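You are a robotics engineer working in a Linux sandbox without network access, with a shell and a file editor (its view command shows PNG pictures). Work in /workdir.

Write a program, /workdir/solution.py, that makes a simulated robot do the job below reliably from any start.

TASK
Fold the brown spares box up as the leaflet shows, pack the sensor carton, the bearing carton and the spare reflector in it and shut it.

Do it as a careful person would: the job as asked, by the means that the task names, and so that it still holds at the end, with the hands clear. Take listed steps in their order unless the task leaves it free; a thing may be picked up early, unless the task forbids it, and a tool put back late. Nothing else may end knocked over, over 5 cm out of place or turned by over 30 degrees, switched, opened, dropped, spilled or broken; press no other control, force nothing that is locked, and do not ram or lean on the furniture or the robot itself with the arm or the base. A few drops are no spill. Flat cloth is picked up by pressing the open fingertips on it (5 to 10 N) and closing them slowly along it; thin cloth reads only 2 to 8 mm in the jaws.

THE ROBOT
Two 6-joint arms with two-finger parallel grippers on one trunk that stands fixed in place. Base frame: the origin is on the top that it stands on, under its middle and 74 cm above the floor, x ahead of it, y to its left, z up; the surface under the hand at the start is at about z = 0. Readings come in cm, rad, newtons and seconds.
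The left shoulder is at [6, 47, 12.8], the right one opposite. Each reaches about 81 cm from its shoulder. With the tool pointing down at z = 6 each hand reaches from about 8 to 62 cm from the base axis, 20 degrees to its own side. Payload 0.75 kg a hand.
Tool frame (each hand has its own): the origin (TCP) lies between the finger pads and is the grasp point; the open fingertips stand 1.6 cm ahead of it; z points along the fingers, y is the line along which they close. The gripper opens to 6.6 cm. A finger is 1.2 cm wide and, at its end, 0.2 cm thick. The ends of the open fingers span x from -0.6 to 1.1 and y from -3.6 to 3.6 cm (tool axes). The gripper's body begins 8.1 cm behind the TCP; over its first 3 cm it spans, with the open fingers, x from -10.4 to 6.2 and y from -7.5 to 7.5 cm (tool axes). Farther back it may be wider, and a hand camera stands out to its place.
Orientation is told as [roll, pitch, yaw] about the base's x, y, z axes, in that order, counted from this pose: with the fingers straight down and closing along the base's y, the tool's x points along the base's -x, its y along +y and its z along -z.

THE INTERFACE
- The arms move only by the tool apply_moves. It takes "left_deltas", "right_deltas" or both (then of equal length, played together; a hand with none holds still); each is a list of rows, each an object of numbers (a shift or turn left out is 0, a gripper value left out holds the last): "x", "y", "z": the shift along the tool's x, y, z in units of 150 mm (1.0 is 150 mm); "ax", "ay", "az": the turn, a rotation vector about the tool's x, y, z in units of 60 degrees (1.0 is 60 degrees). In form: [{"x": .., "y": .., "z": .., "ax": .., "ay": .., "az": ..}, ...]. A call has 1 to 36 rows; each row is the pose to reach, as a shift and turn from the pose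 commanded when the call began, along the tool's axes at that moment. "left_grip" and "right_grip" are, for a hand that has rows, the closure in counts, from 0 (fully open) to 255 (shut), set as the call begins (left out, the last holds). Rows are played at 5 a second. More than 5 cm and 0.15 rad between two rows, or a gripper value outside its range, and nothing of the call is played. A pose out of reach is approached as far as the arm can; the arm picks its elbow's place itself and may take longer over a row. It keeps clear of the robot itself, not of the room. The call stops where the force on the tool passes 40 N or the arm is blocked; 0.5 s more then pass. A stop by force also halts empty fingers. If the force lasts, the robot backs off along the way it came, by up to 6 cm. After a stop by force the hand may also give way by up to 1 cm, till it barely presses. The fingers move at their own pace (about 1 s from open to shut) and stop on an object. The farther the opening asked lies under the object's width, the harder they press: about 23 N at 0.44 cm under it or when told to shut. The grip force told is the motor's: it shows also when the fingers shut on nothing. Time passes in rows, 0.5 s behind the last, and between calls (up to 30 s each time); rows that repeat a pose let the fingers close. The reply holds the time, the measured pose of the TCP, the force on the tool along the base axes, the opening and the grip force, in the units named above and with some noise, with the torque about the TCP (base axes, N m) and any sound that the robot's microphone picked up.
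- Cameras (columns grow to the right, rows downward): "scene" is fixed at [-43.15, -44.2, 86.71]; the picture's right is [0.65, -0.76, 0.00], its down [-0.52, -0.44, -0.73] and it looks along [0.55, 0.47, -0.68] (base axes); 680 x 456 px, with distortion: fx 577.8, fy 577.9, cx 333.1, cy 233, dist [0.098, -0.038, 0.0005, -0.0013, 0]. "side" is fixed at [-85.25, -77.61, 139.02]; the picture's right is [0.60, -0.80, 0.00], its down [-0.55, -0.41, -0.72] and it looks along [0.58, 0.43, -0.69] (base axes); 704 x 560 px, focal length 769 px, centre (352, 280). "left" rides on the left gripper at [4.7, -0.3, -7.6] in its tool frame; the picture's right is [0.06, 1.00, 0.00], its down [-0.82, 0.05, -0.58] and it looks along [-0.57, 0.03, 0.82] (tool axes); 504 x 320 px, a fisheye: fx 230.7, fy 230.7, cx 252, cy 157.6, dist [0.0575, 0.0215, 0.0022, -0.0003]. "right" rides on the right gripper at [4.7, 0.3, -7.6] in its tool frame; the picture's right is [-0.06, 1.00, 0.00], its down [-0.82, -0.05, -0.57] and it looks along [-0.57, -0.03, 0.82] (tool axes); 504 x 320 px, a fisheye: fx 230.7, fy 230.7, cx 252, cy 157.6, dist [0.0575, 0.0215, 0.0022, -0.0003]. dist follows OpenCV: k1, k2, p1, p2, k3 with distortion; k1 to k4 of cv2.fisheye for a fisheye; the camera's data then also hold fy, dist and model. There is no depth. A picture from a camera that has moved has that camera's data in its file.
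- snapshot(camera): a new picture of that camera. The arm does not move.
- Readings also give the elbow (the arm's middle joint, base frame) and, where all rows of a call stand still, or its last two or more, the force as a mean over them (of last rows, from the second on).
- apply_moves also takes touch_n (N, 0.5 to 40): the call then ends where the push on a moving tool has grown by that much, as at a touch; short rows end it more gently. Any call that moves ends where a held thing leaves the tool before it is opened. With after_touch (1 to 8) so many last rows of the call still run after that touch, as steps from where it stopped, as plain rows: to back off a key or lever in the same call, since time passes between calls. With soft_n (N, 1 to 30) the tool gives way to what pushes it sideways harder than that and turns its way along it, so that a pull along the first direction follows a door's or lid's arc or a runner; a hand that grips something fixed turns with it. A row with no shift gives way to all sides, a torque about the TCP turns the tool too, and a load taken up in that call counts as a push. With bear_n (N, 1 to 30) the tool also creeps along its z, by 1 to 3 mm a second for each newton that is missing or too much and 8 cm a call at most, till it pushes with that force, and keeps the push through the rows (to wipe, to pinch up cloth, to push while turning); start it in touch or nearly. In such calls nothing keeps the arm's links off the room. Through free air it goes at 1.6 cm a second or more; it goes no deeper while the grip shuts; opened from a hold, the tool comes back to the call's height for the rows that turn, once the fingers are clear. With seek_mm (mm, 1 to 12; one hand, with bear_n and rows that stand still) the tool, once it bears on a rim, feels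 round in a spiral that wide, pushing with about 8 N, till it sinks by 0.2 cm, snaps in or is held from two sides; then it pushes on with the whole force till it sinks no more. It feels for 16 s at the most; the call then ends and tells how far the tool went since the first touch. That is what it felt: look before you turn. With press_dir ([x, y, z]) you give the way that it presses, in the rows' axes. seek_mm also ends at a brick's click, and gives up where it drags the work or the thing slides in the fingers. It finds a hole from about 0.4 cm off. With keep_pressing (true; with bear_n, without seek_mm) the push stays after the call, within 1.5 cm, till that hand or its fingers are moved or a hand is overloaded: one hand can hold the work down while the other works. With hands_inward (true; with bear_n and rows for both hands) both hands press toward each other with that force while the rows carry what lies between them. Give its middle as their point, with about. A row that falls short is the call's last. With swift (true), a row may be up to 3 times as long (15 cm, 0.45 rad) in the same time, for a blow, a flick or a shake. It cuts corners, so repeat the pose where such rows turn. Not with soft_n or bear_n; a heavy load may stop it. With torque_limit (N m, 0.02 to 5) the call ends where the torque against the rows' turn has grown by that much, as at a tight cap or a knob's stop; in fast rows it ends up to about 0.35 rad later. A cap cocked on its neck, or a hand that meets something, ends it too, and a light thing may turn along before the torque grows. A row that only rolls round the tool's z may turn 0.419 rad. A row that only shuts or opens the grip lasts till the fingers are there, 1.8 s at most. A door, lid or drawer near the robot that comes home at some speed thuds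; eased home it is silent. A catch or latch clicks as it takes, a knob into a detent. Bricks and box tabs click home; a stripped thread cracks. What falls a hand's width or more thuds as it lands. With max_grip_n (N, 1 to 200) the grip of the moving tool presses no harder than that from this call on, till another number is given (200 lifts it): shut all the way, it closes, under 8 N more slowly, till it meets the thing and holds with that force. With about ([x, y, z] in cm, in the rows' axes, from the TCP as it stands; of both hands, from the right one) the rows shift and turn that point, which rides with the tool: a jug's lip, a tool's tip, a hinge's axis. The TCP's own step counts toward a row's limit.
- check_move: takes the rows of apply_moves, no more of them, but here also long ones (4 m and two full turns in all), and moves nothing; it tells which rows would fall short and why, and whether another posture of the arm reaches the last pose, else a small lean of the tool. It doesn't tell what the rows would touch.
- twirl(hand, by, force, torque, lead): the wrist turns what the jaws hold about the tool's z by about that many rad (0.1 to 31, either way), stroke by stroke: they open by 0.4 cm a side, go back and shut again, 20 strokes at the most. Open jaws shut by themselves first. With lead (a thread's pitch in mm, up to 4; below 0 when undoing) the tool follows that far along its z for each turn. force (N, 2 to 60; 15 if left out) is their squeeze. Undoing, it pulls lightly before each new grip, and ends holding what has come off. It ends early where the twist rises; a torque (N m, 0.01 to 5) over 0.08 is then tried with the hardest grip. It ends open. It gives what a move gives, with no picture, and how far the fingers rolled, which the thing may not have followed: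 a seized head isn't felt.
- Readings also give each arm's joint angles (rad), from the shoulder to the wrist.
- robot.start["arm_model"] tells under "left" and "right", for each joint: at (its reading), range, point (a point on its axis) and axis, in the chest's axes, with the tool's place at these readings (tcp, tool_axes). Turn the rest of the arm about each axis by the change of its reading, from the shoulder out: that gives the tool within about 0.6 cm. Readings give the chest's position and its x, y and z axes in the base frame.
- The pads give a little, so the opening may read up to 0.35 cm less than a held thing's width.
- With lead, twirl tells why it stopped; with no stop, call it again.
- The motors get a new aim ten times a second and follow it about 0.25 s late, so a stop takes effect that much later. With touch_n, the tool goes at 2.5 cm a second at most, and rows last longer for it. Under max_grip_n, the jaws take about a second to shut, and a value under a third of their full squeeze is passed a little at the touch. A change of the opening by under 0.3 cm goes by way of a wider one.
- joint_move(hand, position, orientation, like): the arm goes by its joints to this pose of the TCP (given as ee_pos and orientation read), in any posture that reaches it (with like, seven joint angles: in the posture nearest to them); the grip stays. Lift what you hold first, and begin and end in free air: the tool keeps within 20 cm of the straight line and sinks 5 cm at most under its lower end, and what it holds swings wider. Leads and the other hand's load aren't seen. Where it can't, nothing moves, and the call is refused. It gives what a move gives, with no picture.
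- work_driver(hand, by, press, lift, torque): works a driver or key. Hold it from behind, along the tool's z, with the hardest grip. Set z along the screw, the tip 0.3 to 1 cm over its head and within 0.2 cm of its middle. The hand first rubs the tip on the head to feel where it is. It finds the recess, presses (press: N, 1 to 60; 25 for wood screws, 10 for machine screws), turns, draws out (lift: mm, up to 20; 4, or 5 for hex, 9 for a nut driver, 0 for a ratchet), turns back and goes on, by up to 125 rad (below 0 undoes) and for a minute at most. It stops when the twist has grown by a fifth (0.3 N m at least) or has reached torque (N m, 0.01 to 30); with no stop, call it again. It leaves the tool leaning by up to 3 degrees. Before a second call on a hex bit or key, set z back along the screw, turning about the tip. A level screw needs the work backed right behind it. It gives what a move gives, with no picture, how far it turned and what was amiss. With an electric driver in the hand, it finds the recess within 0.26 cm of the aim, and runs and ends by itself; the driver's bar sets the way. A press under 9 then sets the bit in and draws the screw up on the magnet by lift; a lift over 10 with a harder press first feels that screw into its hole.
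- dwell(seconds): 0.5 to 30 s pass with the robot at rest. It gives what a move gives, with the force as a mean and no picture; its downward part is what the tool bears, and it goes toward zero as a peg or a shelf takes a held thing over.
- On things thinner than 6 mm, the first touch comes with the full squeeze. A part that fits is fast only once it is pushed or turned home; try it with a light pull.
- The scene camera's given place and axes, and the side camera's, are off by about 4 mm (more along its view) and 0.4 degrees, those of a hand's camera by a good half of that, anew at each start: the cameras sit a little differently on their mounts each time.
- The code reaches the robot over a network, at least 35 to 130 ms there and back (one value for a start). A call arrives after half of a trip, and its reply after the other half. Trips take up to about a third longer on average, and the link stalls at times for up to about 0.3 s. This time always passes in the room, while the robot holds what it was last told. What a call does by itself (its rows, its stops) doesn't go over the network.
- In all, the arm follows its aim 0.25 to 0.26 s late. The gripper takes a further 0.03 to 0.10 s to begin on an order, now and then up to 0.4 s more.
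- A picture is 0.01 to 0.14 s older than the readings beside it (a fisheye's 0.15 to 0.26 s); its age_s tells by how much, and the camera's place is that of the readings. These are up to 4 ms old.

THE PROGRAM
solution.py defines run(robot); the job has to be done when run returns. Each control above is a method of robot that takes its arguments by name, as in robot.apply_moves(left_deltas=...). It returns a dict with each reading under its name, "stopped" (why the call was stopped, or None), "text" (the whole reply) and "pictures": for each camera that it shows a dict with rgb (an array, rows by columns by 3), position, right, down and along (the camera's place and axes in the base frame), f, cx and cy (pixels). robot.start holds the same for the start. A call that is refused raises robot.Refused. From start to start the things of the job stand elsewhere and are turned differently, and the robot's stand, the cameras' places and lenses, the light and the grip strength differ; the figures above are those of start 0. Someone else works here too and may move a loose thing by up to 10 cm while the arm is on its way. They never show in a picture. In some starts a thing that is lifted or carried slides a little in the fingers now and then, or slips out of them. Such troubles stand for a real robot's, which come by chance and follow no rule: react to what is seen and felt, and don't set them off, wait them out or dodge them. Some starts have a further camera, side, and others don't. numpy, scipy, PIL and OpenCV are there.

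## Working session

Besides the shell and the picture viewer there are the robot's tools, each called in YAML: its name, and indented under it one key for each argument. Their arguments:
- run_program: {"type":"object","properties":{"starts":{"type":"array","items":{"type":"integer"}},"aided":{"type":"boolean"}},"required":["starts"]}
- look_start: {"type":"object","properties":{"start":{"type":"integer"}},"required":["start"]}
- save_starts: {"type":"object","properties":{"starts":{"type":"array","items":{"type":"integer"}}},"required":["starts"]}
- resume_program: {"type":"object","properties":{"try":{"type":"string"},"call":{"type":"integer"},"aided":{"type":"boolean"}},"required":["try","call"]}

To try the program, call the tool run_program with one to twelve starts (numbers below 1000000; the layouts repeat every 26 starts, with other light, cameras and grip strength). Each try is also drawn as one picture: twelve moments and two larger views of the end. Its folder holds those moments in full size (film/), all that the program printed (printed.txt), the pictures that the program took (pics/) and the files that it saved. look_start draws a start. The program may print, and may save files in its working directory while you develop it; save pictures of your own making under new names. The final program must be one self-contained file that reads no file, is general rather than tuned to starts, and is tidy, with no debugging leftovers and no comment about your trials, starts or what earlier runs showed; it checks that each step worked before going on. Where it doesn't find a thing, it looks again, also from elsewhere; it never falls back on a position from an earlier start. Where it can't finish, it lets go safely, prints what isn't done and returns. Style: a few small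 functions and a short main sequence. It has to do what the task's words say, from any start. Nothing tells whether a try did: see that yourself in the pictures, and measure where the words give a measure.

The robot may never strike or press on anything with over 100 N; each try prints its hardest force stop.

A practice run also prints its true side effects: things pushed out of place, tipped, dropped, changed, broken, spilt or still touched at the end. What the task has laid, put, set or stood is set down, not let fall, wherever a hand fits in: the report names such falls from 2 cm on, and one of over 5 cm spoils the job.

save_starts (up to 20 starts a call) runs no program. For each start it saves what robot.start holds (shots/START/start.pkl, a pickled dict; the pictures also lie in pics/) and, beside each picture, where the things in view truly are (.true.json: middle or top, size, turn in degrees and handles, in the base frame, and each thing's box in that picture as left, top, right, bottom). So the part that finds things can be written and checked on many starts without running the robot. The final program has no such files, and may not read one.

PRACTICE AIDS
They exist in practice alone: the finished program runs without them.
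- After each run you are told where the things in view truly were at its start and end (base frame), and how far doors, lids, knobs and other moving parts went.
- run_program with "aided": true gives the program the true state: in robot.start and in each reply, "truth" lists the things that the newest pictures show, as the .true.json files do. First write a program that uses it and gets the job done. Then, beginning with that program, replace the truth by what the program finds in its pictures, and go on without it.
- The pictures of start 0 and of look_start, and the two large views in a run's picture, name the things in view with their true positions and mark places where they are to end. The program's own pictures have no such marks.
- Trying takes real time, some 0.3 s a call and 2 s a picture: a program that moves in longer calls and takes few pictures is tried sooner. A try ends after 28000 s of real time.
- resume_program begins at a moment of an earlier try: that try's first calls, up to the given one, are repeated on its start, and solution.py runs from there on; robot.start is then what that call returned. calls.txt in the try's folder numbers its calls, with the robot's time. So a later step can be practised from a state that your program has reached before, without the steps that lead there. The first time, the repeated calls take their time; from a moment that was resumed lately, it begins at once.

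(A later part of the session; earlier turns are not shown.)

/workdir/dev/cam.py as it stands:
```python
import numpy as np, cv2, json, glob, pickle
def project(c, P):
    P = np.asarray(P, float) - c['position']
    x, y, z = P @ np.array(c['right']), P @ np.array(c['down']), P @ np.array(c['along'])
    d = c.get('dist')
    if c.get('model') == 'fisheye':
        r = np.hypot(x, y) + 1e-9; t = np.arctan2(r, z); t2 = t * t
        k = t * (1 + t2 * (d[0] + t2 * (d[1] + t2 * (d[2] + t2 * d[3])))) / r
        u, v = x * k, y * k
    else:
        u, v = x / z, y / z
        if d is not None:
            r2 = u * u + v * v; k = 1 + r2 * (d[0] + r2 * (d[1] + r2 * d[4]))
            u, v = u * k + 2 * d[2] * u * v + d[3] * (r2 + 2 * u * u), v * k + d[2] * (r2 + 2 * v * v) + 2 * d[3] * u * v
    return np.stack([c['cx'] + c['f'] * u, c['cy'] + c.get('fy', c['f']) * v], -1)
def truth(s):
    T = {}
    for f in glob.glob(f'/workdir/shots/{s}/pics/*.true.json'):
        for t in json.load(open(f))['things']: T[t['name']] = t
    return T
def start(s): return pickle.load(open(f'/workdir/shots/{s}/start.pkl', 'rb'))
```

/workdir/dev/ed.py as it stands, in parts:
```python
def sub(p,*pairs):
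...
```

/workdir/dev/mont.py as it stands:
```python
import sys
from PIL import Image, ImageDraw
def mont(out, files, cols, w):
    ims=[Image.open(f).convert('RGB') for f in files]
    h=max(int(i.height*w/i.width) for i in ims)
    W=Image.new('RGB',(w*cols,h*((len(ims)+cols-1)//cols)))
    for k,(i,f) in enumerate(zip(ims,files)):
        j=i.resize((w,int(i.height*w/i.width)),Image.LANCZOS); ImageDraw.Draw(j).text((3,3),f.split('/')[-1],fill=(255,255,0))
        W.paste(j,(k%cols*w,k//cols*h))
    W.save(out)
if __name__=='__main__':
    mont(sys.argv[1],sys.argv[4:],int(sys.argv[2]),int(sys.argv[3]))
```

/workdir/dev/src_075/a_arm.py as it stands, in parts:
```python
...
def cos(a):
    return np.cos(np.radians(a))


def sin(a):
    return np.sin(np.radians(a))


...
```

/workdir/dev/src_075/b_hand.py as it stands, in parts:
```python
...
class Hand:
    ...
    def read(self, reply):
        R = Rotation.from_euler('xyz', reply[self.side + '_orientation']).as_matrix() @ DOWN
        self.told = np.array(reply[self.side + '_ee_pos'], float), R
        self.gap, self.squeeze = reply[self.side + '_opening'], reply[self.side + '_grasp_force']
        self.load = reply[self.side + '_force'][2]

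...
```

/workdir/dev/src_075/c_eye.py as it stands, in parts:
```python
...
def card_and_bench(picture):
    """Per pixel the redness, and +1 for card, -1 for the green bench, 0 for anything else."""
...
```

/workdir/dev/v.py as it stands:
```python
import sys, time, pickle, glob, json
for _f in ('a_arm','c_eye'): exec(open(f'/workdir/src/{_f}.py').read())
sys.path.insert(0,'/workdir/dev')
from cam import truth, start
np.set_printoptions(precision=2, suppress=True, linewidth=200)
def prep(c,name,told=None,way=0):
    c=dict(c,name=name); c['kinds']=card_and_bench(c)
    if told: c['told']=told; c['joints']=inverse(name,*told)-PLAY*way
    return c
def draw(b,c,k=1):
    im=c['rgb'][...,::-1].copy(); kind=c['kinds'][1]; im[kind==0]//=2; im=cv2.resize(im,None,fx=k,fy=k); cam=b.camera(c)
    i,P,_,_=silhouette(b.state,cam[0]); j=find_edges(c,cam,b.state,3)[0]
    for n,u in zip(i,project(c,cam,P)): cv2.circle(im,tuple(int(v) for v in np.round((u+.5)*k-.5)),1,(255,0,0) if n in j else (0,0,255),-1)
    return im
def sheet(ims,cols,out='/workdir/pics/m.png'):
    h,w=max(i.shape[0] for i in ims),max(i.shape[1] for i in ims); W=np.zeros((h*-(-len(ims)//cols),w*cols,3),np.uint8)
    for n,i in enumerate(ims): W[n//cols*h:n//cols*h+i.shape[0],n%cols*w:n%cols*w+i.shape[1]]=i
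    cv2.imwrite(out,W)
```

View /workdir/pics/m.png

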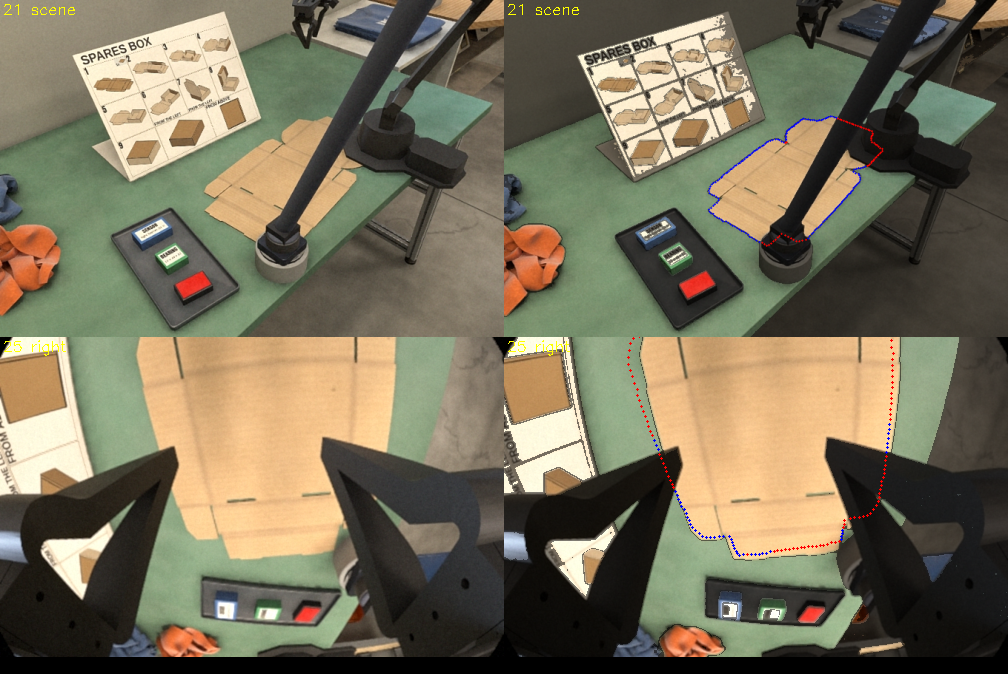

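```bash
cd /workdir && python3 dev/mont.py pics/m.png 2 504 runs/075_start20/pics/019_left.png runs/075_start20/pics/023_left.png; python3 - <<'E'
import sys; sys.path.insert(0,'/workdir/dev')
from cam import truth
import numpy as np
for s in range(26):
    T=truth(s)
    t=T['brown spares box'] if isinstance(T,dict) else [t for t in T if t['name']=='brown spares box'][0]
    yaw=t['yaw']%360-180
    c=np.array(t['centre'][:2])-8.15*np.array([-np.sin(np.radians(yaw)),np.cos(np.radians(yaw))])
    print(s,c.round(1),round(yaw),end=' | ')
E
```

```text
0 [ 20.2 -17.7] 5 | 1 [  8.9 -24.2] -11 | 2 [ 21.4 -20.5] 14 | 3 [ 11.5 -30. ] -9 | 4 [ 15.5 -26.1] 11 | 5 [ 22.2 -20.3] 10 | 6 [ 16.1 -29.6] 36 | 7 [  5.5 -24.8] -13 | 8 [  7.  -24.5] -32 | 9 [ 18.  -30.4] 5 | 10 [ 16.8 -26. ] 25 | 11 [ 12.8 -23.4] -6 | 12 [ 13.  -22.3] 1 | 13 [  8.2 -23.2] 2 | 14 [ 10.  -27.3] -14 | 15 [ 16.2 -26.8] 3 | 16 [15.6 -6.2] -1 | 17 [  9.2 -27.8] -8 | 18 [ 14.  -23.8] -26 | 19 [ 12.9 -26.1] -38 | 20 [ 16.1 -26.2] 6 | 21 [ 16.4 -21.7] 2 | 22 [ 12.8 -23.9] -29 | 23 [ 13.6 -27.1] -35 | 24 [ 16.  -19.6] -2 | 25 [ 22.6 -21.8] -1 | 
```

View /workdir/pics/m.png

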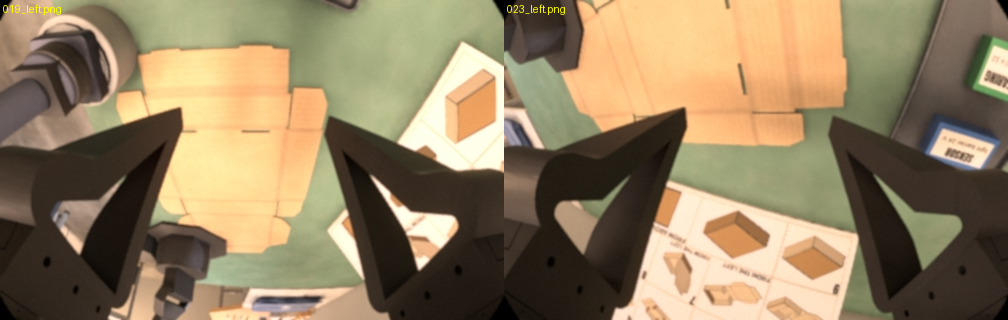

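```bash
cd /workdir && cat > dev/k1.py <<'E'
exec(open('/workdir/dev/v.py').read())
ims=[]
for f in sys.argv[1:]:
    rgb=cv2.imread(f)[...,::-1]
    r, g, b = cv2.split(cv2.GaussianBlur(rgb.astype(np.float32), (0, 0), 0.8))
    light = r + g + b + 30
    red, warm = (r - g) / light, (r - b) / light
    gr=(red < -0.02) & (g > b)
    print(f,gr.mean(),np.median(red[gr]),np.median(warm[gr]),np.percentile(red[gr],[5,95]))
    for p in ((30,400),(100,220),(40,150),(150,300)): print(p,rgb[p],red[p].round(3),warm[p].round(3))
    k=card_and_bench({'rgb':rgb})[1]
    im=rgb[...,::-1].copy(); im[k==0]//=3; im[k>0]=(0,0,255); im[k<0]=(0,255,0); ims.append(im)
sheet(ims,2)
E
python3 dev/k1.py runs/075_start20/pics/019_left.png runs/075_start20/pics/023_left.png
```

```text
runs/075_start20/pics/019_left.png 0.007911706349206349 -0.023489727 0.044278555 [-0.03 -0.02]
(30, 400) [182 189 141] -0.012 0.076
(100, 220) [255 220 148] 0.053 0.162
(40, 150) [162 169 123] -0.012 0.08
(150, 300) [255 191 126] 0.106 0.214
runs/075_start20/pics/023_left.png 0.024448164682539682 -0.025890231 0.048067067 [-0.11 -0.02]
(30, 400) [153 156 116] -0.006 0.081
(100, 220) [247 176 115] 0.125 0.23
(40, 150) [254 213 146] 0.063 0.167
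(150, 300) [154 160 119] -0.012 0.077
```

View /workdir/pics/m.png

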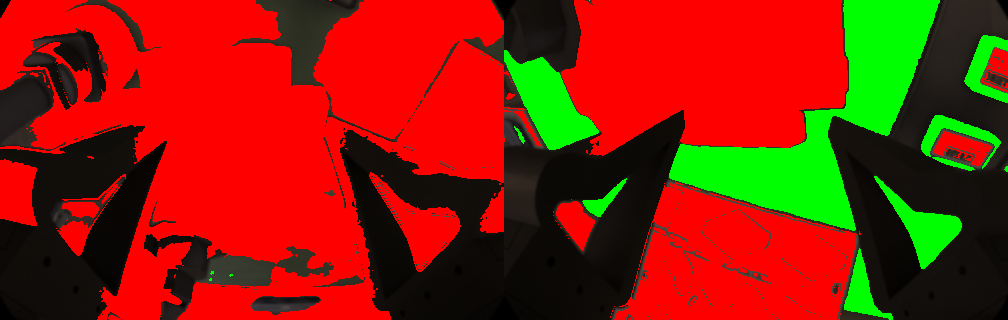

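save_starts:
  starts: [5000,5001,5002,5003,5004,5005,5006,5007,5008,5009,5010,5011,5012,5013,5014,5015,5016,5017,5018,5019]

```text
shots/5000: start.pkl, pics/000_scene.true.json, pics/000_right.true.json, pics/000_left.true.json, pics/000_side.true.json
shots/5001: start.pkl, pics/000_scene.true.json, pics/000_right.true.json, pics/000_left.true.json, pics/000_side.true.json
shots/5002: start.pkl, pics/000_scene.true.json, pics/000_right.true.json, pics/000_left.true.json, pics/000_side.true.json
shots/5003: start.pkl, pics/000_scene.true.json, pics/000_right.true.json, pics/000_left.true.json, pics/000_side.true.json
shots/5004: start.pkl, pics/000_scene.true.json, pics/000_right.true.json, pics/000_left.true.json, pics/000_side.true.json
shots/5005: start.pkl, pics/000_scene.true.json, pics/000_right.true.json, pics/000_left.true.json, pics/000_side.true.json
shots/5006: start.pkl, pics/000_scene.true.json, pics/000_right.true.json, pics/000_left.true.json, pics/000_side.true.json
shots/5007: start.pkl, pics/000_scene.true.json, pics/000_right.true.json, pics/000_left.true.json, pics/000_side.true.json
shots/5008: start.pkl, pics/000_scene.true.json, pics/000_right.true.json, pics/000_left.true.json, pics/000_side.true.json
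shots/5009: start.pkl, pics/000_scene.true.json, pics/000_right.true.json, pics/000_left.true.json, pics/000_side.true.json
shots/5010: start.pkl, pics/000_scene.true.json, pics/000_right.true.json, pics/000_left.true.json, pics/000_side.true.json
shots/5011: start.pkl, pics/000_scene.true.json, pics/000_right.true.json, pics/000_left.true.json, pics/000_side.true.json
shots/5012: start.pkl, pics/000_scene.true.json, pics/000_right.true.json, pics/000_left.true.json, pics/000_side.true.json
shots/5013: start.pkl, pics/000_scene.true.json, pics/000_right.true.json, pics/000_left.true.json, pics/000_side.true.json
shots/5014: start.pkl, pics/000_scene.true.json, pics/000_right.true.json, pics/000_left.true.json, pics/000_side.true.json
shots/5015: start.pkl, pics/000_scene.true.json, pics/000_right.true.json, pics/000_left.true.json, pics/000_side.true.json
shots/5016: start.pkl, pics/000_scene.true.json, pics/000_right.true.json, pics/000_left.true.json, pics/000_side.true.json
shots/5017: start.pkl, pics/000_scene.true.json, pics/000_right.true.json, pics/000_left.true.json, pics/000_side.true.json
shots/5018: start.pkl, pics/000_scene.true.json, pics/000_right.true.json, pics/000_left.true.json, pics/000_side.true.json
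shots/5019: start.pkl, pics/000_scene.true.json, pics/000_right.true.json, pics/000_left.true.json, pics/000_side.true.json
```

```bash
cd /workdir && N=60 ./L 075_start11 | tail -42; ./L 075_start18 | head -0; N=400 ./L 075_start18 | head -50
```

```text
== 075_start11
# 0 0 clear_hands [] 00:53:55
# 1 3 calibrate [{'right': [(array([ 00:54:03
C scene 171 0.97 [ 0.1  -0.08 -0.09] [0. 0. 0. 0. 0. 0.] [0. 0. 0. 0. 0. 0.]
C right 120 0.98 [-0.33 -0.25 -0.28] [  2.  18.  -6. -64.  15. -18.] [ 0.  0. -0. -1.  0. -1.]
C right 109 0.96 [-0.24 -0.38 -0.25] [ 12.   8.  -0. -75.  23.  -1.] [-1. -1.  0. -2.  3.  2.]
C left 150 0.97 [-0.32 -0.24 -0.2 ] [ 3.  3. -9. -8. 35.  2.] [ 0.  0. -0. -0.  0.  0.]
C left 97 0.97 [-0.22 -0.16 -0.3 ] [ 11.   4. -12.  -6.  39.  11.] [ 2. -0. -1.  4. -1.  1.]
# 2 21 slide_blank [] 00:54:44
V 25 ok 238 0.98 [ 13.4 -15.4  -6.4] [-0.3 -0.1 -0.4]
V 38 ok 256 0.98 [ 16.3 -17.1  -2.1] [-0.3 -0.1 -0.1]
# 3 38 calibrate [{'right': [(array([ 00:55:35
C scene 160 0.97 [-0.34 -0.15 -0.12] [0. 0. 0. 0. 0. 0.] [0. 0. 0. 0. 0. 0.]
C right 80 1.0 [-0.36 -0.17 -0.08] [ 15.  13.  -6. -72.  25.   2.] [-1. -1. -0.  1.  1.  2.]
C right 55 1.0 [-0.47 -0.31 -0.14] [ 17.   7.  -1. -72.  26.   5.] [-1. -2. -2. -2. -0.  1.]
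C right 77 1.0 [-0.47 -0.42 -0.1 ] [ 17.   4.   2. -72.  26.   6.] [ 0. -0.  0.  4.  2.  2.]
C right 123 0.99 [-0.41 -0.4  -0.06] [ 17.   6.   1. -74.  28.   5.] [-0.  1.  1. -2.  3. -0.]
C left 157 0.94 [-0.44 -0.35 -0.02] [  7.  11. -24.  -9.  48.   7.] [-2.  0.  0. -3.  2.  1.]
C left 107 1.0 [-0.44 -0.33 -0.01] [  7.  10. -23.  -9.  48.   6.] [ 1. -1. -1.  0. -0. -1.]
C left 101 1.0 [-0.49 -0.25  0.03] [  8.   4. -12. -11.  41.   6.] [ 2. -1.  0. -1. -1. -4.]
# 4 65 fold_side [('side', 1)] 00:56:47
V 69 ok 248 0.98 [ 16.1 -17.3  -2.1] [-0.5 -0.3 -0.1] S+=1/0
V 103 ok 240 0.98 [ 15.2 -17.4  -2.8] [-0.5 -0.3  0.2] S+=77/77
# 5 103 fold_side [('side', -1)] 00:59:11
V 107 ok 240 0.99 [ 15.2 -17.4  -2.7] [-0.5 -0.3  0.3] S-=1/0
V 116 ok 261 0.99 [ 20.1 -16.9   0.5] [-0.5 -0.3 -0.5]
V 137 ok 259 0.98 [ 20.9 -17.    0.9] [-0.4 -0.3 -0.1] S-=13/16
!! 156 leave:714 stopped in row 1 (right hand): the held thing left the tool; the commanded pose is now the measured one
V 163 ok 252 1.0 [ 21.5 -17.1  -0.3] [-0.5 -0.3 -0.3] S-=32/32
V 172 ok 259 1.0 [ 19.9 -16.6  -0.5] [-0.5 -0.3 -0.5]
V 185 ok 251 1.0 [ 20.6 -16.8  -1.4] [-0.5 -0.3 -0.4] S-=31/32
!! 191 stroke:694 stopped in row 3 (right hand): the held thing left the tool; the commanded pose is now the measured one
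V 199 ok 250 1.0 [ 21.2 -17.4  -2.2] [-0.5 -0.3 -0.2] S-=31/32
V 212 ok 253 1.0 [ 22.1 -17.7  -3.4] [-0.5 -0.3 -0.4] S-=33/34
V 221 ok 258 1.0 [ 19.9 -16.6  -0.3] [-0.5 -0.3 -0.3]
V 236 ok 251 1.0 [ 21.8 -16.7  -2.1] [-0.5 -0.3 -0.1] S-=60/60
V 245 ok 252 1.0 [ 20.  -16.8  -0. ] [-0.5 -0.4 -0. ]
## GAVE UP
== 075_start18
# 0 0 clear_hands [] 00:53:34
# 1 3 calibrate [{'right': [(array([ 00:53:39
C scene 165 1.0 [-0.77 -0.31 -0.4 ] [0. 0. 0. 0. 0. 0.] [0. 0. 0. 0. 0. 0.]
C right 104 0.99 [-0.32 -0.13 -0.18] [  4. -13.   7.  77. -11.  19.] [ 0. -0.  0.  2. -0.  1.]
C right 107 1.0 [-0.24  0.2  -0.12] [ -4. -14.  14.  86. -25.  17.] [-1.  1.  1.  2. -1.  3.]
C left 114 0.98 [-0.13  0.19 -0.26] [ 12.  -2.  12. -29.  21. -51.] [ 0. -0.  0. -1.  0. -2.]
C left 99 0.98 [-0.1   0.26 -0.3 ] [ 18.  -2.   9. -30.  29. -47.] [ 2. -0.  0.  2.  1. -1.]
# 2 21 slide_blank [] 00:54:15
V 25 ok 260 1.0 [ 17.5 -16.2 -26.3] [-0.1  0.3 -0.3]
V 38 ok 232 1.0 [ 17.8 -16.5 -13.2] [-0.   0.3 -0.2]
V 42 ok 234 1.0 [ 17.8 -16.5 -13. ] [ 0.   0.3 -0. ]
V 55 ok 227 1.0 [ 16.8 -17.3  -4.9] [0.  0.3 0.1]
V 68 ok 227 0.99 [ 16.8 -17.4  -4.7] [0.1 0.3 0.3]
V 81 ok 224 0.99 [ 16.8 -17.5  -4.5] [0.1 0.2 0.5]
V 94 ok 227 0.99 [ 16.7 -17.5  -4.3] [ 0.   0.3 -0.3]
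V 107 ok 227 0.99 [ 16.7 -17.6  -4. ] [0.  0.2 0. ]
# 3 107 calibrate [{'right': [(array([ 00:58:17
C scene 132 0.99 [0.03 0.23 0.02] [0. 0. 0. 0. 0. 0.] [0. 0. 0. 0. 0. 0.]
C right 79 1.0 [0.03 0.23 0.04] [-21. -18.  18.  91. -24.  -4.] [-1. -1. -1. -0. -0.  1.]
C right 57 1.0 [0.01 0.24 0.04] [-21. -19.  18.  92. -25.  -3.] [-0. -0. -0.  1. -0.  1.]
C right 76 1.0 [0.06 0.16 0.1 ] [-24. -20.  19.  93. -24.  -6.] [-0. -1. -1.  5.  1.  2.]
C right 120 0.99 [0.11 0.21 0.15] [-24. -19.  18.  93. -24.  -7.] [-0.  1.  1. -0.  1.  1.]
C left 154 0.97 [0.16 0.14 0.06] [ 16.  -4.  17. -27.  17. -52.] [-1. -1.  0. -3.  0. -1.]
C left 108 1.0 [0.17 0.06 0.02] [ 18.  -2.  13. -31.  20. -50.] [ 1.  0.  1. -2.  2. -3.]
C left 103 1.0 [0.16 0.07 0.03] [ 21.  -3.  15. -34.  18. -48.] [ 4. -0. -1.  1. -2. -3.]
# 4 134 fold_side [('side', 1)] 00:59:22
V 138 ok 225 0.99 [ 16.8 -17.7  -4. ] [ 0.1  0.1 -0. ] S+=1/0
V 172 ok 220 1.0 [ 15.9 -17.9  -4.3] [ 0.2  0.1 -0.3] S+=78/77
# 5 172 fold_side [('side', -1)] 01:01:36
V 176 ok 216 1.0 [ 16.  -17.9  -4.4] [ 0.3  0.1 -0.4] S-=0/0
V 185 ok 269 1.0 [ 20.1 -16.9   0.4] [0.2 0.1 0.4]
V 219 ok 296 1.0 [ 20.7 -17.2   0.3] [0.2 0.1 0.3] S-=79/78
# 6 219 carry [(20.2, -16.8, 0)] 01:04:03
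# 7 219 fold_ear [('front ear', 1)] 01:04:03
V 223 ok 301 1.0 [ 20.7 -17.2   0.3] [0.2 0.1 0.3]
# 8 233 fold_ear [('back ear', 1)] 01:05:03
V 238 ok 257 1.0 [ 20.1 -17.5  -1.3] [0.1 0.1 0.7]
# 9 244 fold_ear [('back ear', -1)] 01:05:44
V 249 ok 266 1.0 [ 20.1 -17.4  -1.3] [ 0.1  0.1 -0.3]
# 10 256 fold_ear [('front ear', -1)] 01:06:25
V 261 ok 254 1.0 [ 20.1 -17.4  -1.1] [ 0.1  0.1 -0.1]
# 11 271 crease_front [] 01:07:13
V 278 ok 285 1.0 [ 21.1 -17.1   3. ] [ 0.1  0.2 -0. ] FW=0/-0
V 287 ok 212 1.0 [ 10.7 -18.4 -64.8] [0.1 0.2 0.2]
V 298 ok 202 1.0 [ 10.4 -18.2 -65.9] [0.1 0.1 0.1] FW=28/28
# 12 298 carry [(14.5, -18.5, -12), 01:08:13
V 307 ok 224 1.0 [ 17.9 -13.   -0.2] [ 0.1  0.2 -0.2]
# 13 307 roll_front [] 01:08:33
V 312 ok 284 1.0 [ 17.9 -13.   -0.3] [ 0.1  0.2 -0.3] FW=27/28
```

```bash
cd /workdir && cat C; ./C 075_start18 26 66 | grep -v "view\|park"; ./C 075_start11 117 236 | grep -v "view\|park" | head -90
```

```text
#!/bin/bash
# C RUNGLOB FROM TO : log lines between two calls
awk -v a=$2 -v b=$3 '/^  /{n=$1} n>=a&&n<=b' /workdir/runs/$1/log.txt | cut -c1-${W:-170} | head -${N:-90}
  26 slide_blank:634 r 5.9,-7.0,8.2 e-0.1,0.0,-0.1 F-0,2,1 w0.00/19
  27 slide_blank:635 l -5.7,16.3,8.5 e0.3,0.3,0.2 F-2,3,-0 w0.00/17
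  28 slide_blank:636 l -5.8,16.2,1.6 e0.2,0.2,0.3 F-0,-1,1 w0.00/17 r 6.1,-7.0,1.2 e0.1,0.0,-0.1 F0,0,0 w0.00/19
  29 slide_blank:637 l -5.8,16.2,0.3 e0.2,0.2,0.0 F0,0,10 w0.00/17 r 6.2,-7.0,0.2 e0.2,0.0,-0.1 F2,-1,16 w0.00/19
  30 slide_blank:638 l -11.7,10.9,0.4 e1.1,0.8,0.1 F1,8,8 w0.00/17 r 7.9,-5.3,0.2 e-0.3,-0.1,-0.1 F-4,-8,16 w0.00/19 box 17.8,-16.8,-14.0
  31 slide_blank:639 l -12.4,10.3,8.6 e0.3,0.2,0.3 F1,0,-2 w0.00/17 r 8.3,-5.3,8.1 e0.1,-0.1,-0.2 F0,-0,-2 w0.00/18
V 38 ok 232 1.0 [ 17.8 -16.5 -13.2] [-0.   0.3 -0.2]
V 42 ok 234 1.0 [ 17.8 -16.5 -13. ] [ 0.   0.3 -0. ]
  43 slide_blank:634 r -0.0,-6.9,8.4 e-0.0,0.1,0.1 F1,2,0 w0.00/18
  44 slide_blank:635 l 0.0,16.1,8.3 e0.0,0.1,-0.0 F-1,2,-1 w0.00/17
  45 slide_blank:636 l 0.0,16.0,1.2 e0.0,0.0,-0.1 F-0,-1,1 w0.00/17 r -0.1,-6.9,1.4 e-0.1,0.1,0.1 F0,-0,1 w0.00/18
  46 slide_blank:637 l 0.0,15.9,0.3 e0.0,-0.1,0.0 F1,-1,14 w0.00/17 r -0.1,-7.2,0.2 e-0.1,-0.2,-0.1 F2,0,9 w0.00/17
  47 slide_blank:638 l -4.3,14.6,0.4 e0.4,0.2,0.1 F4,-2,4 w0.00/17 r 0.1,-8.3,0.2 e-0.4,-0.2,-0.1 F-2,3,3 w0.00/18 box 16.8,-17.6,-5.0
  48 slide_blank:639 l -4.4,14.3,8.6 e0.3,-0.0,0.3 F-0,1,-2 w0.00/17 r 0.5,-8.0,8.3 e-0.0,0.1,0.0 F1,-1,-2 w0.00/18
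V 55 ok 227 1.0 [ 16.8 -17.3  -4.9] [0.  0.3 0.1]
  56 slide_blank:634 r -0.1,-6.9,8.4 e-0.1,0.1,0.1 F1,2,0 w0.00/18
  57 slide_blank:635 l -0.1,16.2,8.4 e-0.1,0.2,0.1 F-1,3,0 w0.00/17
  58 slide_blank:636 l -0.0,15.9,1.5 e-0.0,-0.1,0.2 F-0,-1,1 w0.00/18 r -0.0,-6.8,1.4 e-0.0,0.2,0.1 F0,1,1 w0.00/19
  59 slide_blank:637 l -0.1,16.0,0.3 e-0.1,0.0,0.0 F-0,0,13 w0.00/17 r -0.2,-7.0,0.2 e-0.2,-0.0,-0.1 F1,0,6 w0.00/18
  60 slide_blank:638 l -1.4,16.0,0.4 e0.3,0.3,0.1 F3,-3,3 w0.00/17 r -0.2,-7.0,0.2 e-0.5,0.1,-0.1 F-4,3,10 w0.00/18
  61 slide_blank:639 l -1.5,15.8,8.5 e0.2,0.0,0.2 F0,0,-1 w0.00/17 r 0.2,-7.0,8.4 e-0.1,0.1,0.1 F-1,0,-2 w0.00/19
V 68 ok 227 0.99 [ 16.8 -17.4  -4.7] [0.1 0.3 0.3]
  117 seat:678 r -11.0,0.1,1.3 e0.0,0.1,-0.1 F1,0,1 w6.59/0
  118 seat:680 r -11.0,-0.1,0.4 e-0.1,-0.1,-0.1 F-1,-2,10 w6.59/0
  119 seat:683 r -10.9,0.1,0.2 e0.0,0.1,-0.0 F-2,2,19 w6.56/0
  120 bear:672 r -11.0,0.1,0.1 e-0.0,-0.1,0.0 F1,-3,22 w6.59/0
  121 bear:672 r -11.0,0.1,0.1 e-0.0,-0.0,-0.1 F1,1,13 w6.56/0
  122 stroke:694 r -10.6,0.1,0.1 e-0.2,-0.0,-0.1 F-6,-1,13 w5.70/10
  123 stroke:699 r -10.3,0.1,0.7 e0.2,-0.1,-0.1 F-3,-2,15 w5.60/7 box 20.9,-16.6,2.0 S-=16
  124 stroke:700 r -10.3,0.1,0.7 e0.2,-0.0,-0.1 F-2,-1,15 w5.60/7
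  125 stroke:707 r -10.6,0.1,0.8 e0.3,0.0,-0.1 F3,1,5 w6.59/0 S-=2
  126 stroke:708 r -10.9,0.0,0.1 e0.0,-0.1,-0.1 F0,-1,8 w6.59/0
  127 bear:672 r -11.0,-0.0,0.1 e-0.0,-0.2,-0.1 F1,4,12 w6.59/0
  128 stroke:694 r -10.5,-0.1,0.1 e-0.2,-0.2,-0.1 F-5,1,11 w5.31/5
  129 stroke:699 r -9.3,-0.2,1.4 e0.3,-0.3,-0.6 F-1,-1,1 w3.46/0 box 21.3,-16.7,1.0 S-=16
  130 stroke:700 r -9.3,-0.2,1.4 e0.4,-0.3,-0.6 F-2,-0,2 w3.46/0
  131 leave:714 r -9.4,0.2,2.9 e0.3,0.0,0.1 F-0,-0,-2 w3.49/0
  132 leave:715 r -10.1,0.4,7.3 e-0.2,0.2,0.1 F0,2,-1 w6.59/0
V 137 ok 259 0.98 [ 20.9 -17.    0.9] [-0.4 -0.3 -0.1] S-=13/16
  138 seat:678 r -10.9,-0.1,1.3 e0.1,-0.1,-0.1 F0,0,1 w6.59/0
  139 seat:680 r -11.0,-0.2,0.4 e-0.0,-0.2,-0.0 F-1,-5,17 w6.56/0
  140 seat:683 r -11.0,-0.0,0.2 e-0.0,-0.0,-0.1 F-1,0,23 w6.56/0
  141 bear:672 r -11.0,-0.1,0.1 e-0.0,-0.0,-0.0 F1,-0,28 w6.56/0
  142 bear:672 r -11.0,-0.3,0.1 e-0.0,-0.2,-0.4 F1,1,3 w6.59/0 box 21.3,-17.0,1.0
  143 stroke:694 r -10.9,-0.4,0.1 e-0.5,-0.4,-0.0 F-7,-7,27 w5.57/10
  144 stroke:699 r -10.5,-0.3,0.7 e-0.1,-0.3,0.0 F-5,-7,22 w5.41/8 S-=33
  145 stroke:700 r -10.5,-0.3,0.7 e-0.1,-0.2,0.0 F-4,-7,22 w5.41/9
  146 stroke:707 r -10.8,-0.2,0.9 e0.1,-0.2,0.1 F2,1,8 w6.59/0 S-=17
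  147 stroke:708 r -11.1,-0.3,0.1 e-0.2,-0.2,0.0 F-1,-1,11 w6.59/0
  148 bear:672 r -11.1,-0.3,0.1 e-0.2,-0.2,-0.0 F-1,-0,17 w6.56/0
  149 stroke:694 r -10.8,-0.3,0.1 e-0.5,-0.2,0.0 F-8,-1,15 w5.50/9
  150 stroke:699 r -9.8,-0.3,1.7 e-0.1,-0.2,-0.4 F-4,-2,12 w4.19/10 box 21.9,-16.9,0.0 S-=62
  151 stroke:700 r -9.8,-0.3,1.7 e-0.0,-0.2,-0.4 F-5,-3,11 w4.19/10
  152 stroke:707 r -10.3,-0.1,2.4 e-0.1,-0.1,0.0 F2,0,8 w6.50/0 S-=32
  153 stroke:708 r -11.4,-0.1,0.1 e-0.4,-0.0,0.0 F-2,1,7 w6.56/0
  154 bear:672 r -11.4,-0.1,0.1 e-0.4,-0.0,-0.0 F-3,3,16 w6.56/0
  155 stroke:694 r -9.9,-0.2,0.2 e0.3,-0.1,0.1 F-1,1,17 w2.18/9 box 21.5,-16.9,0.0 S-=57
  156 leave:714 r -10.0,-0.1,0.2 e0.2,-0.0,-0.6 F-1,-1,6 w2.59/1 S-=52
!! 156 leave:714 stopped in row 1 (right hand): the held thing left the tool; the commanded pose is now the measured one
  157 leave:714 l 11.5,61.5,21.5 e-0.3,0.0,-0.4 F1,0,2 w6.59/0 r -10.2,-0.1,0.9 e0.0,-0.0,0.1 F-0,-2,2 w2.62/6 box 21.9,-16.8,0.0 S-=42
  158 leave:715 r -10.0,-0.0,7.0 e-0.1,0.0,-0.1 F1,0,-1 w6.56/0 S-=32
V 163 ok 252 1.0 [ 21.5 -17.1  -0.3] [-0.5 -0.3 -0.3] S-=32/32
  164 carry:739 r 8.8,-0.1,2.8 e-0.1,-0.1,-0.0 F-0,1,1 w3.46/0 lea(48.5,-24.9,13.3,-105.0,0)
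  165 carry:740 r 8.6,-0.0,2.7 e-0.3,-0.0,-0.1 F-2,-0,8 w0.19/33 box 21.6,-16.7,0.0 S+=82
  166 carry:741 r 7.5,0.2,2.8 e-0.1,-0.1,-0.0 F1,2,-1 w0.19/33 box 20.4,-16.3,0.0
  167 carry:744 r 8.6,-0.0,2.8 e-0.3,-0.0,-0.0 F2,1,-0 w3.49/0 S+=77
V 172 ok 259 1.0 [ 19.9 -16.6  -0.5] [-0.5 -0.3 -0.5]
  173 seat:678 r -11.2,0.0,1.6 e-0.2,0.0,0.2 F-0,-0,2 w6.59/0
  174 seat:680 r -11.2,-0.1,0.4 e-0.2,-0.1,-0.0 F-1,-3,17 w6.56/0
  175 seat:683 r -11.0,0.2,0.2 e-0.0,0.2,-0.0 F-2,-2,25 w6.56/0
  176 bear:672 r -11.0,0.2,0.1 e0.0,-0.0,-0.0 F0,-4,23 w6.59/0
  177 bear:672 r -10.9,0.3,0.1 e0.0,0.1,-0.2 F-0,1,15 w6.59/0
  178 stroke:694 r -10.4,0.2,0.2 e-0.2,0.0,-0.1 F-6,-1,15 w2.56/2 box 19.9,-16.3,0.0 S-=54
  179 leave:714 r -9.9,0.1,0.9 e0.3,-0.0,-0.1 F1,-1,-1 w2.56/2 box 20.5,-16.5,-1.0 t=2 S-=50
  180 leave:715 r -10.0,0.2,7.2 e0.0,0.1,-0.1 F-0,-0,-1 w6.56/0 box 21.1,-16.5,-1.0 t=0 S-=32
V 185 ok 251 1.0 [ 20.6 -16.8  -1.4] [-0.5 -0.3 -0.4] S-=31/32
  186 seat:678 r -10.9,-0.1,1.5 e0.1,-0.1,0.1 F-0,0,0 w6.56/0
  187 seat:680 r -11.0,-0.2,0.4 e0.0,-0.2,-0.0 F0,-3,11 w6.53/0
  188 seat:683 r -11.0,0.1,0.2 e-0.0,0.1,-0.1 F-1,2,20 w6.53/0
  189 bear:672 r -11.0,0.1,0.1 e0.0,-0.0,-0.0 F0,0,22 w6.56/0
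  190 bear:672 r -10.9,0.2,0.1 e0.1,0.1,-0.1 F2,2,15 w6.59/2
  191 stroke:694 r -10.6,0.0,0.2 e-0.4,-0.1,-0.0 F0,0,0 w2.59/1 box 20.5,-16.7,-1.0 S-=52
!! 191 stroke:694 stopped in row 3 (right hand): the held thing left the tool; the commanded pose is now the measured one
  192 stroke:694 l 9.9,61.7,22.1 e0.2,0.0,0.2 F-1,-0,-1 w6.59/0 r -10.5,0.0,0.2 e-0.3,-0.1,-0.1 F-6,-2,20 w2.46/3 S-=55
  193 leave:714 r -10.0,-0.2,0.9 e0.2,-0.4,-0.1 F1,0,-2 w2.53/2 box 21.1,-17.0,-2.0 S-=51
  194 leave:715 r -10.0,-0.2,7.1 e-0.0,-0.3,-0.1 F-1,1,-1 w6.56/0 box 21.7,-17.1,-2.0 S-=32
V 199 ok 250 1.0 [ 21.2 -17.4  -2.2] [-0.5 -0.3 -0.2] S-=31/32
  200 seat:678 r -11.1,0.0,1.4 e-0.1,0.0,0.0 F0,-1,1 w6.56/0
  201 seat:680 r -11.1,-0.2,0.4 e-0.1,-0.2,-0.0 F-0,-3,13 w6.56/0
  202 seat:683 r -10.9,0.1,0.2 e0.1,0.1,-0.1 F-2,1,18 w6.53/0
  203 bear:672 r -10.9,0.0,0.1 e-0.0,-0.0,-0.0 F0,-0,21 w6.56/0
  204 bear:672 r -10.9,0.1,0.1 e0.1,-0.0,-0.1 F-0,1,19 w6.56/1
  205 stroke:694 r -9.5,0.1,0.2 e0.6,-0.0,-0.1 F-1,-2,19 w2.59/4 box 21.2,-17.1,-2.0 S-=66
  206 leave:714 r -9.7,-0.1,0.8 e0.4,-0.1,-0.2 F1,-0,-2 w2.50/1 box 22.0,-17.4,-3.0 t=2 S-=52
  207 leave:715 r -9.8,0.1,7.1 e0.2,0.1,-0.1 F-0,0,-2 w6.59/0 box 22.6,-17.4,-3.0 t=0 S-=34
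```

```bash
cd /workdir && for s in 7 8 10 13 14 15 17; do echo "== $s"; awk '/^# 4 /{p=1} /^# 6 /{p=0} p' runs/075_start$s/log.txt | grep -E "^V.*S|stroke:(694|699)|^!!|^#" | sed -E 's/ r [-0-9.,]+ e[-0-9.,]+//; s/ ok [0-9]+ [0-9.]+//; s/\] \[[^]]*\]/]/; s/ box [-0-9.,]+//; s/stroke:694/nip/; s/stroke:699/roll/; s/^  [0-9]+//' | cut -c1-70 | tr '\n' ';' | sed 's/;V/\nV/g'; echo; done
```

```text
== 7
# 4 64 fold_side [('side', 1)] 00:56:34
V 68 [ 16.  -17.6  -1.2] S+=2/0; nip F6,2,13 w5.61/9; roll F3,3,16 w5.54/8 S+=16; nip F7,1,12 w5.41/8; roll F4,1,17 w4.47/4 S+=47; nip F7,1,15 w4.05/12; roll F-0,1,20 w3.96/12 S+=69; nip F7,0,14 w0.22/20 S+=86; roll F3,-1,27 w0.35/21 S+=132
V 102 [ 15.2 -18.   -2.1] S+=77/77;# 5 102 fold_side [('side', -1)] 00:58:57
V 106 [ 15.2 -18.   -2.1] S-=1/0; nip F-7,-6,32 w5.57/9; roll F-4,-7,25 w5.50/8 S-=16; nip F-7,-3,21 w5.52/8; roll F-5,-5,17 w4.77/4 S-=52; nip F-7,-2,17 w4.11/12; roll F-3,-5,20 w3.96/10 S-=69; nip F-8,-2,21 w0.22/21 S-=86; roll F-9,-3,21 w0.59/21 S-=130
V 149 [ 20.3 -17.3   0.5] S-=77/75;
== 8
# 4 79 fold_side [('side', 1)] 00:57:05
V 83 [ 16.3 -17.6  -2.5] S+=0/0; nip F8,1,15 w4.92/8; roll F6,1,14 w4.83/8 S+=14; nip F4,1,11 w4.05/7; roll F-1,1,17 w3.24/0
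V 104 [ 14.1 -18.   -3.3] S+=2/0; nip F6,2,14 w5.43/7; roll F4,1,16 w5.37/8 S+=15; nip F6,1,13 w4.95/7; roll F2,3,17 w4.50/8 S+=47; nip F7,2,14 w3.99/14; roll F-2,-1,24 w3.93/13 S+=66; nip F6,0,14 w0.21/24 S+=86; roll F6,-6,27 w0.27/25 S+=133
V 138 [ 13.4 -18.3  -4. ] S+=79/78;# 5 138 fold_side [('side', -1)] 01:00:20
V 142 [ 13.5 -18.3  -4. ] S-=0/0; nip F-8,-4,31 w5.52/7; roll F-5,-5,23 w5.46/8 S-=16; nip F-8,-0,18 w5.49/7; roll F-5,-3,14 w4.77/4 S-=53; nip F-7,-2,19 w4.08/14; roll F-3,-6,21 w3.93/13 S-=69; nip F-7,-2,23 w0.21/25 S-=85; roll F-8,-4,19 w0.30/25 S-=132
V 185 [ 20.6 -16.7   0.2] S-=79/78;
== 10
# 4 78 fold_side [('side', 1)] 00:57:05
V 82 [ 16.5 -17.5   0.1] S+=0/0; nip F5,1,13 w5.29/7; roll F3,1,16 w5.22/9 S+=15; nip F6,1,11 w4.53/7; roll F-3,-2,22 w4.51/9 S+=46;!! 97 stroke:707 stopped in row 2 (right hand): the force on the tool ;!! FAILED 97 stopped in row 2 (right hand): the force on the tool pass
V 110 [ 15.  -17.6  -0.1] S+=22/21; nip F6,1,16 w3.91/13 S+=24; roll F-0,-2,23 w3.89/12 S+=69; nip F4,1,15 w0.23/23 S+=83; roll F1,-4,28 w0.32/23 S+=132
V 132 [ 14.2 -17.9  -0.3] S+=79/77;# 5 132 fold_side [('side', -1)] 00:59:46
V 136 [ 14.2 -17.8  -0.3] S-=1/0; nip F-6,-2,21 w5.68/9; roll F-4,-4,18 w5.61/9 S-=17; nip F-5,1,16 w5.63/8; roll F-4,-4,9 w4.42/9 S-=46; nip F-6,-0,15 w4.07/13; roll F-3,-4,18 w3.96/13 S-=69; nip F-8,-3,21 w0.21/23 S-=85; roll F-8,-5,19 w0.35/23 S-=132
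V 179 [ 20.9 -17.2  -0.6] S-=79/77;
== 13
# 4 66 fold_side [('side', 1)] 00:59:06
V 70 [ 15.7 -17.4  -2.8] S+=1/0; nip F5,2,12 w5.68/6; roll F3,2,15 w5.61/8 S+=16; nip F7,2,13 w5.58/8; roll F4,2,14 w4.46/6 S+=45; nip F6,2,13 w4.19/12 S+=18; roll F-3,-4,23 w4.12/14 S+=62; nip F6,1,15 w0.23/20 S+=84; roll F2,-5,24 w0.40/20 S+=132
V 104 [ 14.7 -17.5  -3.6] S+=78/78;# 5 104 fold_side [('side', -1)] 01:01:05
V 108 [ 14.8 -17.5  -3.4] S-=0/0; nip F-9,-3,27 w5.78/8; roll F-4,-5,21 w5.71/6 S-=16; nip F-7,-1,18 w5.74/6; roll F-2,-1,3 w4.12/0 S-=22
V 138 [ 20.8 -17.3   0.2] S-=18/22; nip F-4,2,12 w5.15/7; roll F-4,-2,9 w3.99/8 S-=68; nip F-0,2,0 w2.51/2 S-=53;!! 150 nip stopped in row 5 (right hand): the held thing left the tool; nip l 11.1,62.3,21.6 e-0.2,0.0,-0.2 F2,0,0 w6.60/0 F-3,1,19 w2.51/2
V 158 [ 21.  -17.7  -1.2] S-=34/36; nip F-8,-1,19 w0.96/15 S-=85; roll F-6,-2,13 w0.26/19 S-=133
V 174 [ 21.7 -17.7  -1.2] S-=80/79;
== 14
# 4 65 fold_side [('side', 1)] 00:56:53
V 69 [ 16.3 -17.3  -3.1] S+=1/0; nip F4,2,12 w5.61/5; roll F3,-0,17 w5.54/8 S+=16; nip F6,2,13 w5.47/10; roll F1,2,14 w4.54/4 S+=45; nip F5,1,13 w4.23/13 S+=18; roll F-1,-4,22 w4.18/11 S+=62; nip F6,1,13 w0.27/19 S+=82; roll F5,-4,25 w0.49/22 S+=130
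V 103 [ 15.6 -17.5  -3.4] S+=76/76;# 5 103 fold_side [('side', -1)] 00:59:15
V 107 [ 15.6 -17.5  -3.4] S-=1/0; nip F-6,-4,23 w5.87/9; roll F-2,-0,19 w5.80/7 S-=17; nip F-7,0,16 w5.81/8; roll F-2,-2,14 w4.93/3 S-=53
V 137 [ 20.7 -17.2  -0. ] S-=23/23; nip F-7,-4,26 w5.17/12; roll F-5,-3,12 w3.84/11 S-=70; nip F-10,-3,21 w0.20/20 S-=86; roll F-7,-3,20 w0.46/23 S-=131
V 159 [ 21.3 -17.5  -0.2] S-=78/76;
== 15
# 4 52 fold_side [('side', 1)] 00:56:12
V 56 [ 15.7 -18.8   2.7] S+=1/0; nip F7,1,13 w5.04/8; roll F3,4,15 w4.99/7 S+=14; nip F5,1,12 w4.21/8; roll F-4,-2,18 w3.20/0
V 77 [ 13.6 -19.3   2.2] S+=2/0; nip F7,2,13 w5.15/7; roll F1,3,15 w4.37/0
V 92 [ 12.7 -19.6   0.7] S+=4/0; nip F7,1,15 w5.84/8; roll F1,-0,20 w5.75/7 S+=16
V 107 [ 12.4 -19.9   0.1] S+=3/1; nip F8,1,14 w5.68/7; roll F2,0,18 w5.61/7 S+=17; nip F5,2,12 w5.20/8; roll F3,4,16 w4.44/8 S+=48; nip F6,2,12 w4.14/12; roll F-5,-1,20 w4.05/13 S+=66; nip F6,1,14 w0.21/26 S+=86; roll F-1,-5,24 w0.23/27 S+=133
V 141 [ 11.2 -20.3  -0.7] S+=79/79;# 5 141 fold_side [('side', -1)] 01:00:36
V 145 [ 11.2 -20.3  -0.7] S-=-1/0; nip F-7,-4,23 w5.84/7; roll F-4,-4,19 w5.75/7 S-=17; nip F-7,1,17 w5.80/8; roll F-4,-1,9 w4.55/3 S-=50; nip F-7,-1,17 w4.07/13; roll F0,-4,18 w3.91/13 S-=70; nip F-9,-4,24 w0.23/20 S-=85; roll F-7,-5,20 w0.37/25 S-=132
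V 188 [ 20.5 -17.    0. ] S-=80/78;
== 17
# 4 66 fold_side [('side', 1)] 00:56:52
V 70 [ 16.1 -17.5  -1. ] S+=0/0; nip F6,-0,13 w5.70/8; roll F-1,-1,18 w4.51/0
V 85 [ 15.3 -17.8  -1.5] S+=0/0; nip F7,1,14 w5.11/8; roll F5,2,14 w5.03/6 S+=14; nip F5,1,13 w4.33/6; roll F1,0,15 w3.22/0
V 106 [ 13.7 -18.1  -1.9] S+=1/0; nip F7,2,14 w5.70/8; roll F3,1,16 w5.62/5 S+=16; nip F7,2,14 w5.37/8; roll F3,1,17 w4.48/6 S+=46; nip F6,1,15 w3.96/13; roll F-2,-3,23 w3.92/12 S+=68; nip F1,-2,16 w0.22/33 S+=82; roll F-0,-3,24 w0.33/21 S+=132
V 140 [ 12.4 -18.5  -1.9] S+=79/78;# 5 140 fold_side [('side', -1)] 01:00:41
V 144 [ 12.4 -18.5  -1.8] S-=-0/0; nip F-6,-2,22 w5.51/9; roll F-3,-3,18 w5.44/7 S-=16; nip F-5,-2,16 w5.44/8; roll F-4,-3,9 w4.44/0 S-=22
V 174 [ 20.4 -17.2   0.6] S-=19/21; nip F-7,-1,16 w4.33/13 S-=24; roll F-7,-4,17 w3.85/13 S-=71; nip F-8,-1,20 w0.22/19 S-=86; roll F-8,-4,20 w0.48/22 S-=131
V 196 [ 21.1 -17.3   0.2] S-=79/77;
```

```bash
cd /workdir && cat > dev/k2.py <<'E'
exec(open('/workdir/dev/v.py').read())
import os
rows={}
for d in sorted(glob.glob('/workdir/shots/*'),key=lambda d:int(d.split('/')[-1])):
    for cam in 'scene','left','right':
        rgb=cv2.imread(f'{d}/pics/000_{cam}.png')[...,::-1]
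        r, g, b = cv2.split(cv2.GaussianBlur(rgb.astype(np.float32), (0, 0), 0.8))
        light = r + g + b + 30
        red, warm = (r - g) / light, (r - b) / light
        green=(2*g-r-b)/light
        m=(green>0.055)&(light>170)&(r<245)&(red<0.03)
        rows.setdefault(cam,[]).append((int(d.split('/')[-1]),m.mean(),np.median(red[m]),np.median(warm[m]),np.median(green[m]),np.median(light[m])))
np.set_printoptions(precision=3)
for cam,R in rows.items():
    R=np.array(R); print(cam,len(R)); print(' mean',np.nanmean(R,0)[1:],'sd',np.nanstd(R,0)[1:]); print(' min',np.nanmin(R,0)[1:],R[np.nanargmin(R,0),0][1:]); print(' max',np.nanmax(R,0)[1:],R[np.nanargmax(R,0),0][1:])
E
python3 dev/k2.py
```

```text
scene 46
 mean [  0.249  -0.066  -0.      0.128 394.026] sd [ 0.042  0.011  0.024  0.01  52.216]
 min [  0.165  -0.087  -0.049   0.104 231.101] [  19. 5019. 5003.    2. 5004.]
 max [  0.336  -0.04    0.051   0.148 512.355] [  10.   16.   21. 5019.    8.]
left 46
 mean [  0.315  -0.06    0.01    0.13  434.508] sd [ 0.071  0.013  0.025  0.011 50.927]
 min [  0.194  -0.086  -0.039   0.104 331.544] [  15. 5003. 5003.   20.    6.]
 max [  0.544  -0.011   0.082   0.163 575.194] [5002.   20.   20. 5002.    1.]
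right 46
 mean [  0.332  -0.066  -0.003   0.126 406.917] sd [ 0.072  0.012  0.025  0.011 53.225]
 min [  0.208  -0.095  -0.059   0.099 306.971] [5001.   14.   14. 5011.   16.]
 max [  0.498  -0.044   0.047   0.149 563.569] [5019.   15.   21. 5019.    5.]
```

```bash
cd /workdir && cat dev/ed.py && python3 - <<'E'
import sys; sys.path.insert(0,'/workdir/dev')
from ed import sub
sub('c_eye',"greenish = (red < -0.02) & (g > b)","greenish = (2 * g - r - b > 0.075 * light) & (g > b) & (r < 245)")
E
grep -n "greenish =" src/c_eye.py
cat > dev/k3.py <<'E'
exec(open('/workdir/dev/v.py').read())
new=card_and_bench
ns={}
for _f in ('a_arm','c_eye'): exec(open(f'/workdir/dev/src_075/{_f}.py').read(),ns)
old=ns['card_and_bench']
for d in sorted(glob.glob('/workdir/runs/075_*')):
    D=[]
    for f in sorted(glob.glob(d+'/pics/*.png')):
        if 'side' in f: continue
        p={'rgb':cv2.imread(f)[...,::-1]}
        D.append(((new(p)[1]!=old(p)[1]).mean().round(3),f.split('/')[-1]))
    print(d[-12:],len(D),[(float(a),b) for a,b in sorted(D)[-3:]])
E
python3 dev/k3.py
```

```text
def sub(p,*pairs):
    p='/workdir/src/'+p; s=open(p).read()
    for a,b in zip(pairs[::2],pairs[1::2]):
        if isinstance(a,tuple):
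            i=s.index(a[0]); j=s.index(a[1],i+1) if a[1] else len(s); s=s[:i]+b+s[j:]
        else:
            assert s.count(a)==1,(s.count(a),a); s=s.replace(a,b)
    open(p,'w').write(s)
117:    greenish = (red < -0.02) & (g > b)
/075_start10 113 [(0.0, '615_scene.png'), (0.0, '632_left.png'), (0.0, '633_scene.png')]
/075_start11 48 [(0.0, '272_scene.png'), (0.0, '280_right.png'), (0.0, '281_scene.png')]
/075_start13 119 [(0.0, '626_scene.png'), (0.0, '643_left.png'), (0.0, '644_scene.png')]
/075_start14 115 [(0.0, '598_scene.png'), (0.0, '615_left.png'), (0.0, '616_scene.png')]
/075_start15 116 [(0.0, '631_scene.png'), (0.0, '648_left.png'), (0.0, '649_scene.png')]
/075_start17 117 [(0.0, '629_scene.png'), (0.0, '646_left.png'), (0.0, '647_scene.png')]
/075_start18 125 [(0.0, '658_scene.png'), (0.0, '675_left.png'), (0.0, '676_scene.png')]
/075_start20 21 [(0.0, '065_left.png'), (0.0, '069_left.png'), (0.0, '073_scene.png')]
s/075_start7 109 [(0.0, '586_scene.png'), (0.0, '603_left.png'), (0.0, '604_scene.png')]
s/075_start8 123 [(0.0, '655_scene.png'), (0.0, '672_left.png'), (0.0, '673_scene.png')]Traceback (most recent call last):
  File "<stdin>", line 3, in <module>
  File "/workdir/dev/ed.py", line 2, in sub
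    p='/workdir/src/'+p; s=open(p).read()
                           ~~~~^^^
FileNotFoundError: [Errno 2] No such file or directory: '/workdir/src/c_eye'
```

```bash
cd /workdir && python3 - <<'E'
import sys; sys.path.insert(0,'/workdir/dev')
from ed import sub
sub('c_eye.py',"greenish = (red < -0.02) & (g > b)","greenish = (2 * g - r - b > 0.075 * light) & (g > b) & (r < 245)")
E
python3 dev/k3.py
```

```text
/075_start10 113 [(0.002, '542_right.png'), (0.002, '557_right.png'), (0.002, '578_right.png')]
/075_start11 48 [(0.001, '064_right.png'), (0.001, '071_left.png'), (0.002, '060_right.png')]
/075_start13 119 [(0.001, '467_right.png'), (0.001, '479_right.png'), (0.001, '608_right.png')]
/075_start14 115 [(0.125, '493_right.png'), (0.168, '000_right.png'), (0.32, '059_right.png')]
/075_start15 116 [(0.002, '291_right.png'), (0.003, '043_right.png'), (0.01, '303_right.png')]
/075_start17 117 [(0.001, '611_right.png'), (0.001, '628_left.png'), (0.001, '646_left.png')]
/075_start18 125 [(0.002, '640_right.png'), (0.003, '541_right.png'), (0.003, '558_right.png')]
/075_start20 21 [(0.42, '065_left.png'), (0.435, '042_left.png'), (0.487, '019_left.png')]
s/075_start7 109 [(0.002, '562_left.png'), (0.004, '551_left.png'), (0.005, '477_left.png')]
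s/075_start8 123 [(0.009, '216_right.png'), (0.01, '220_right.png'), (0.01, '279_right.png')]
```

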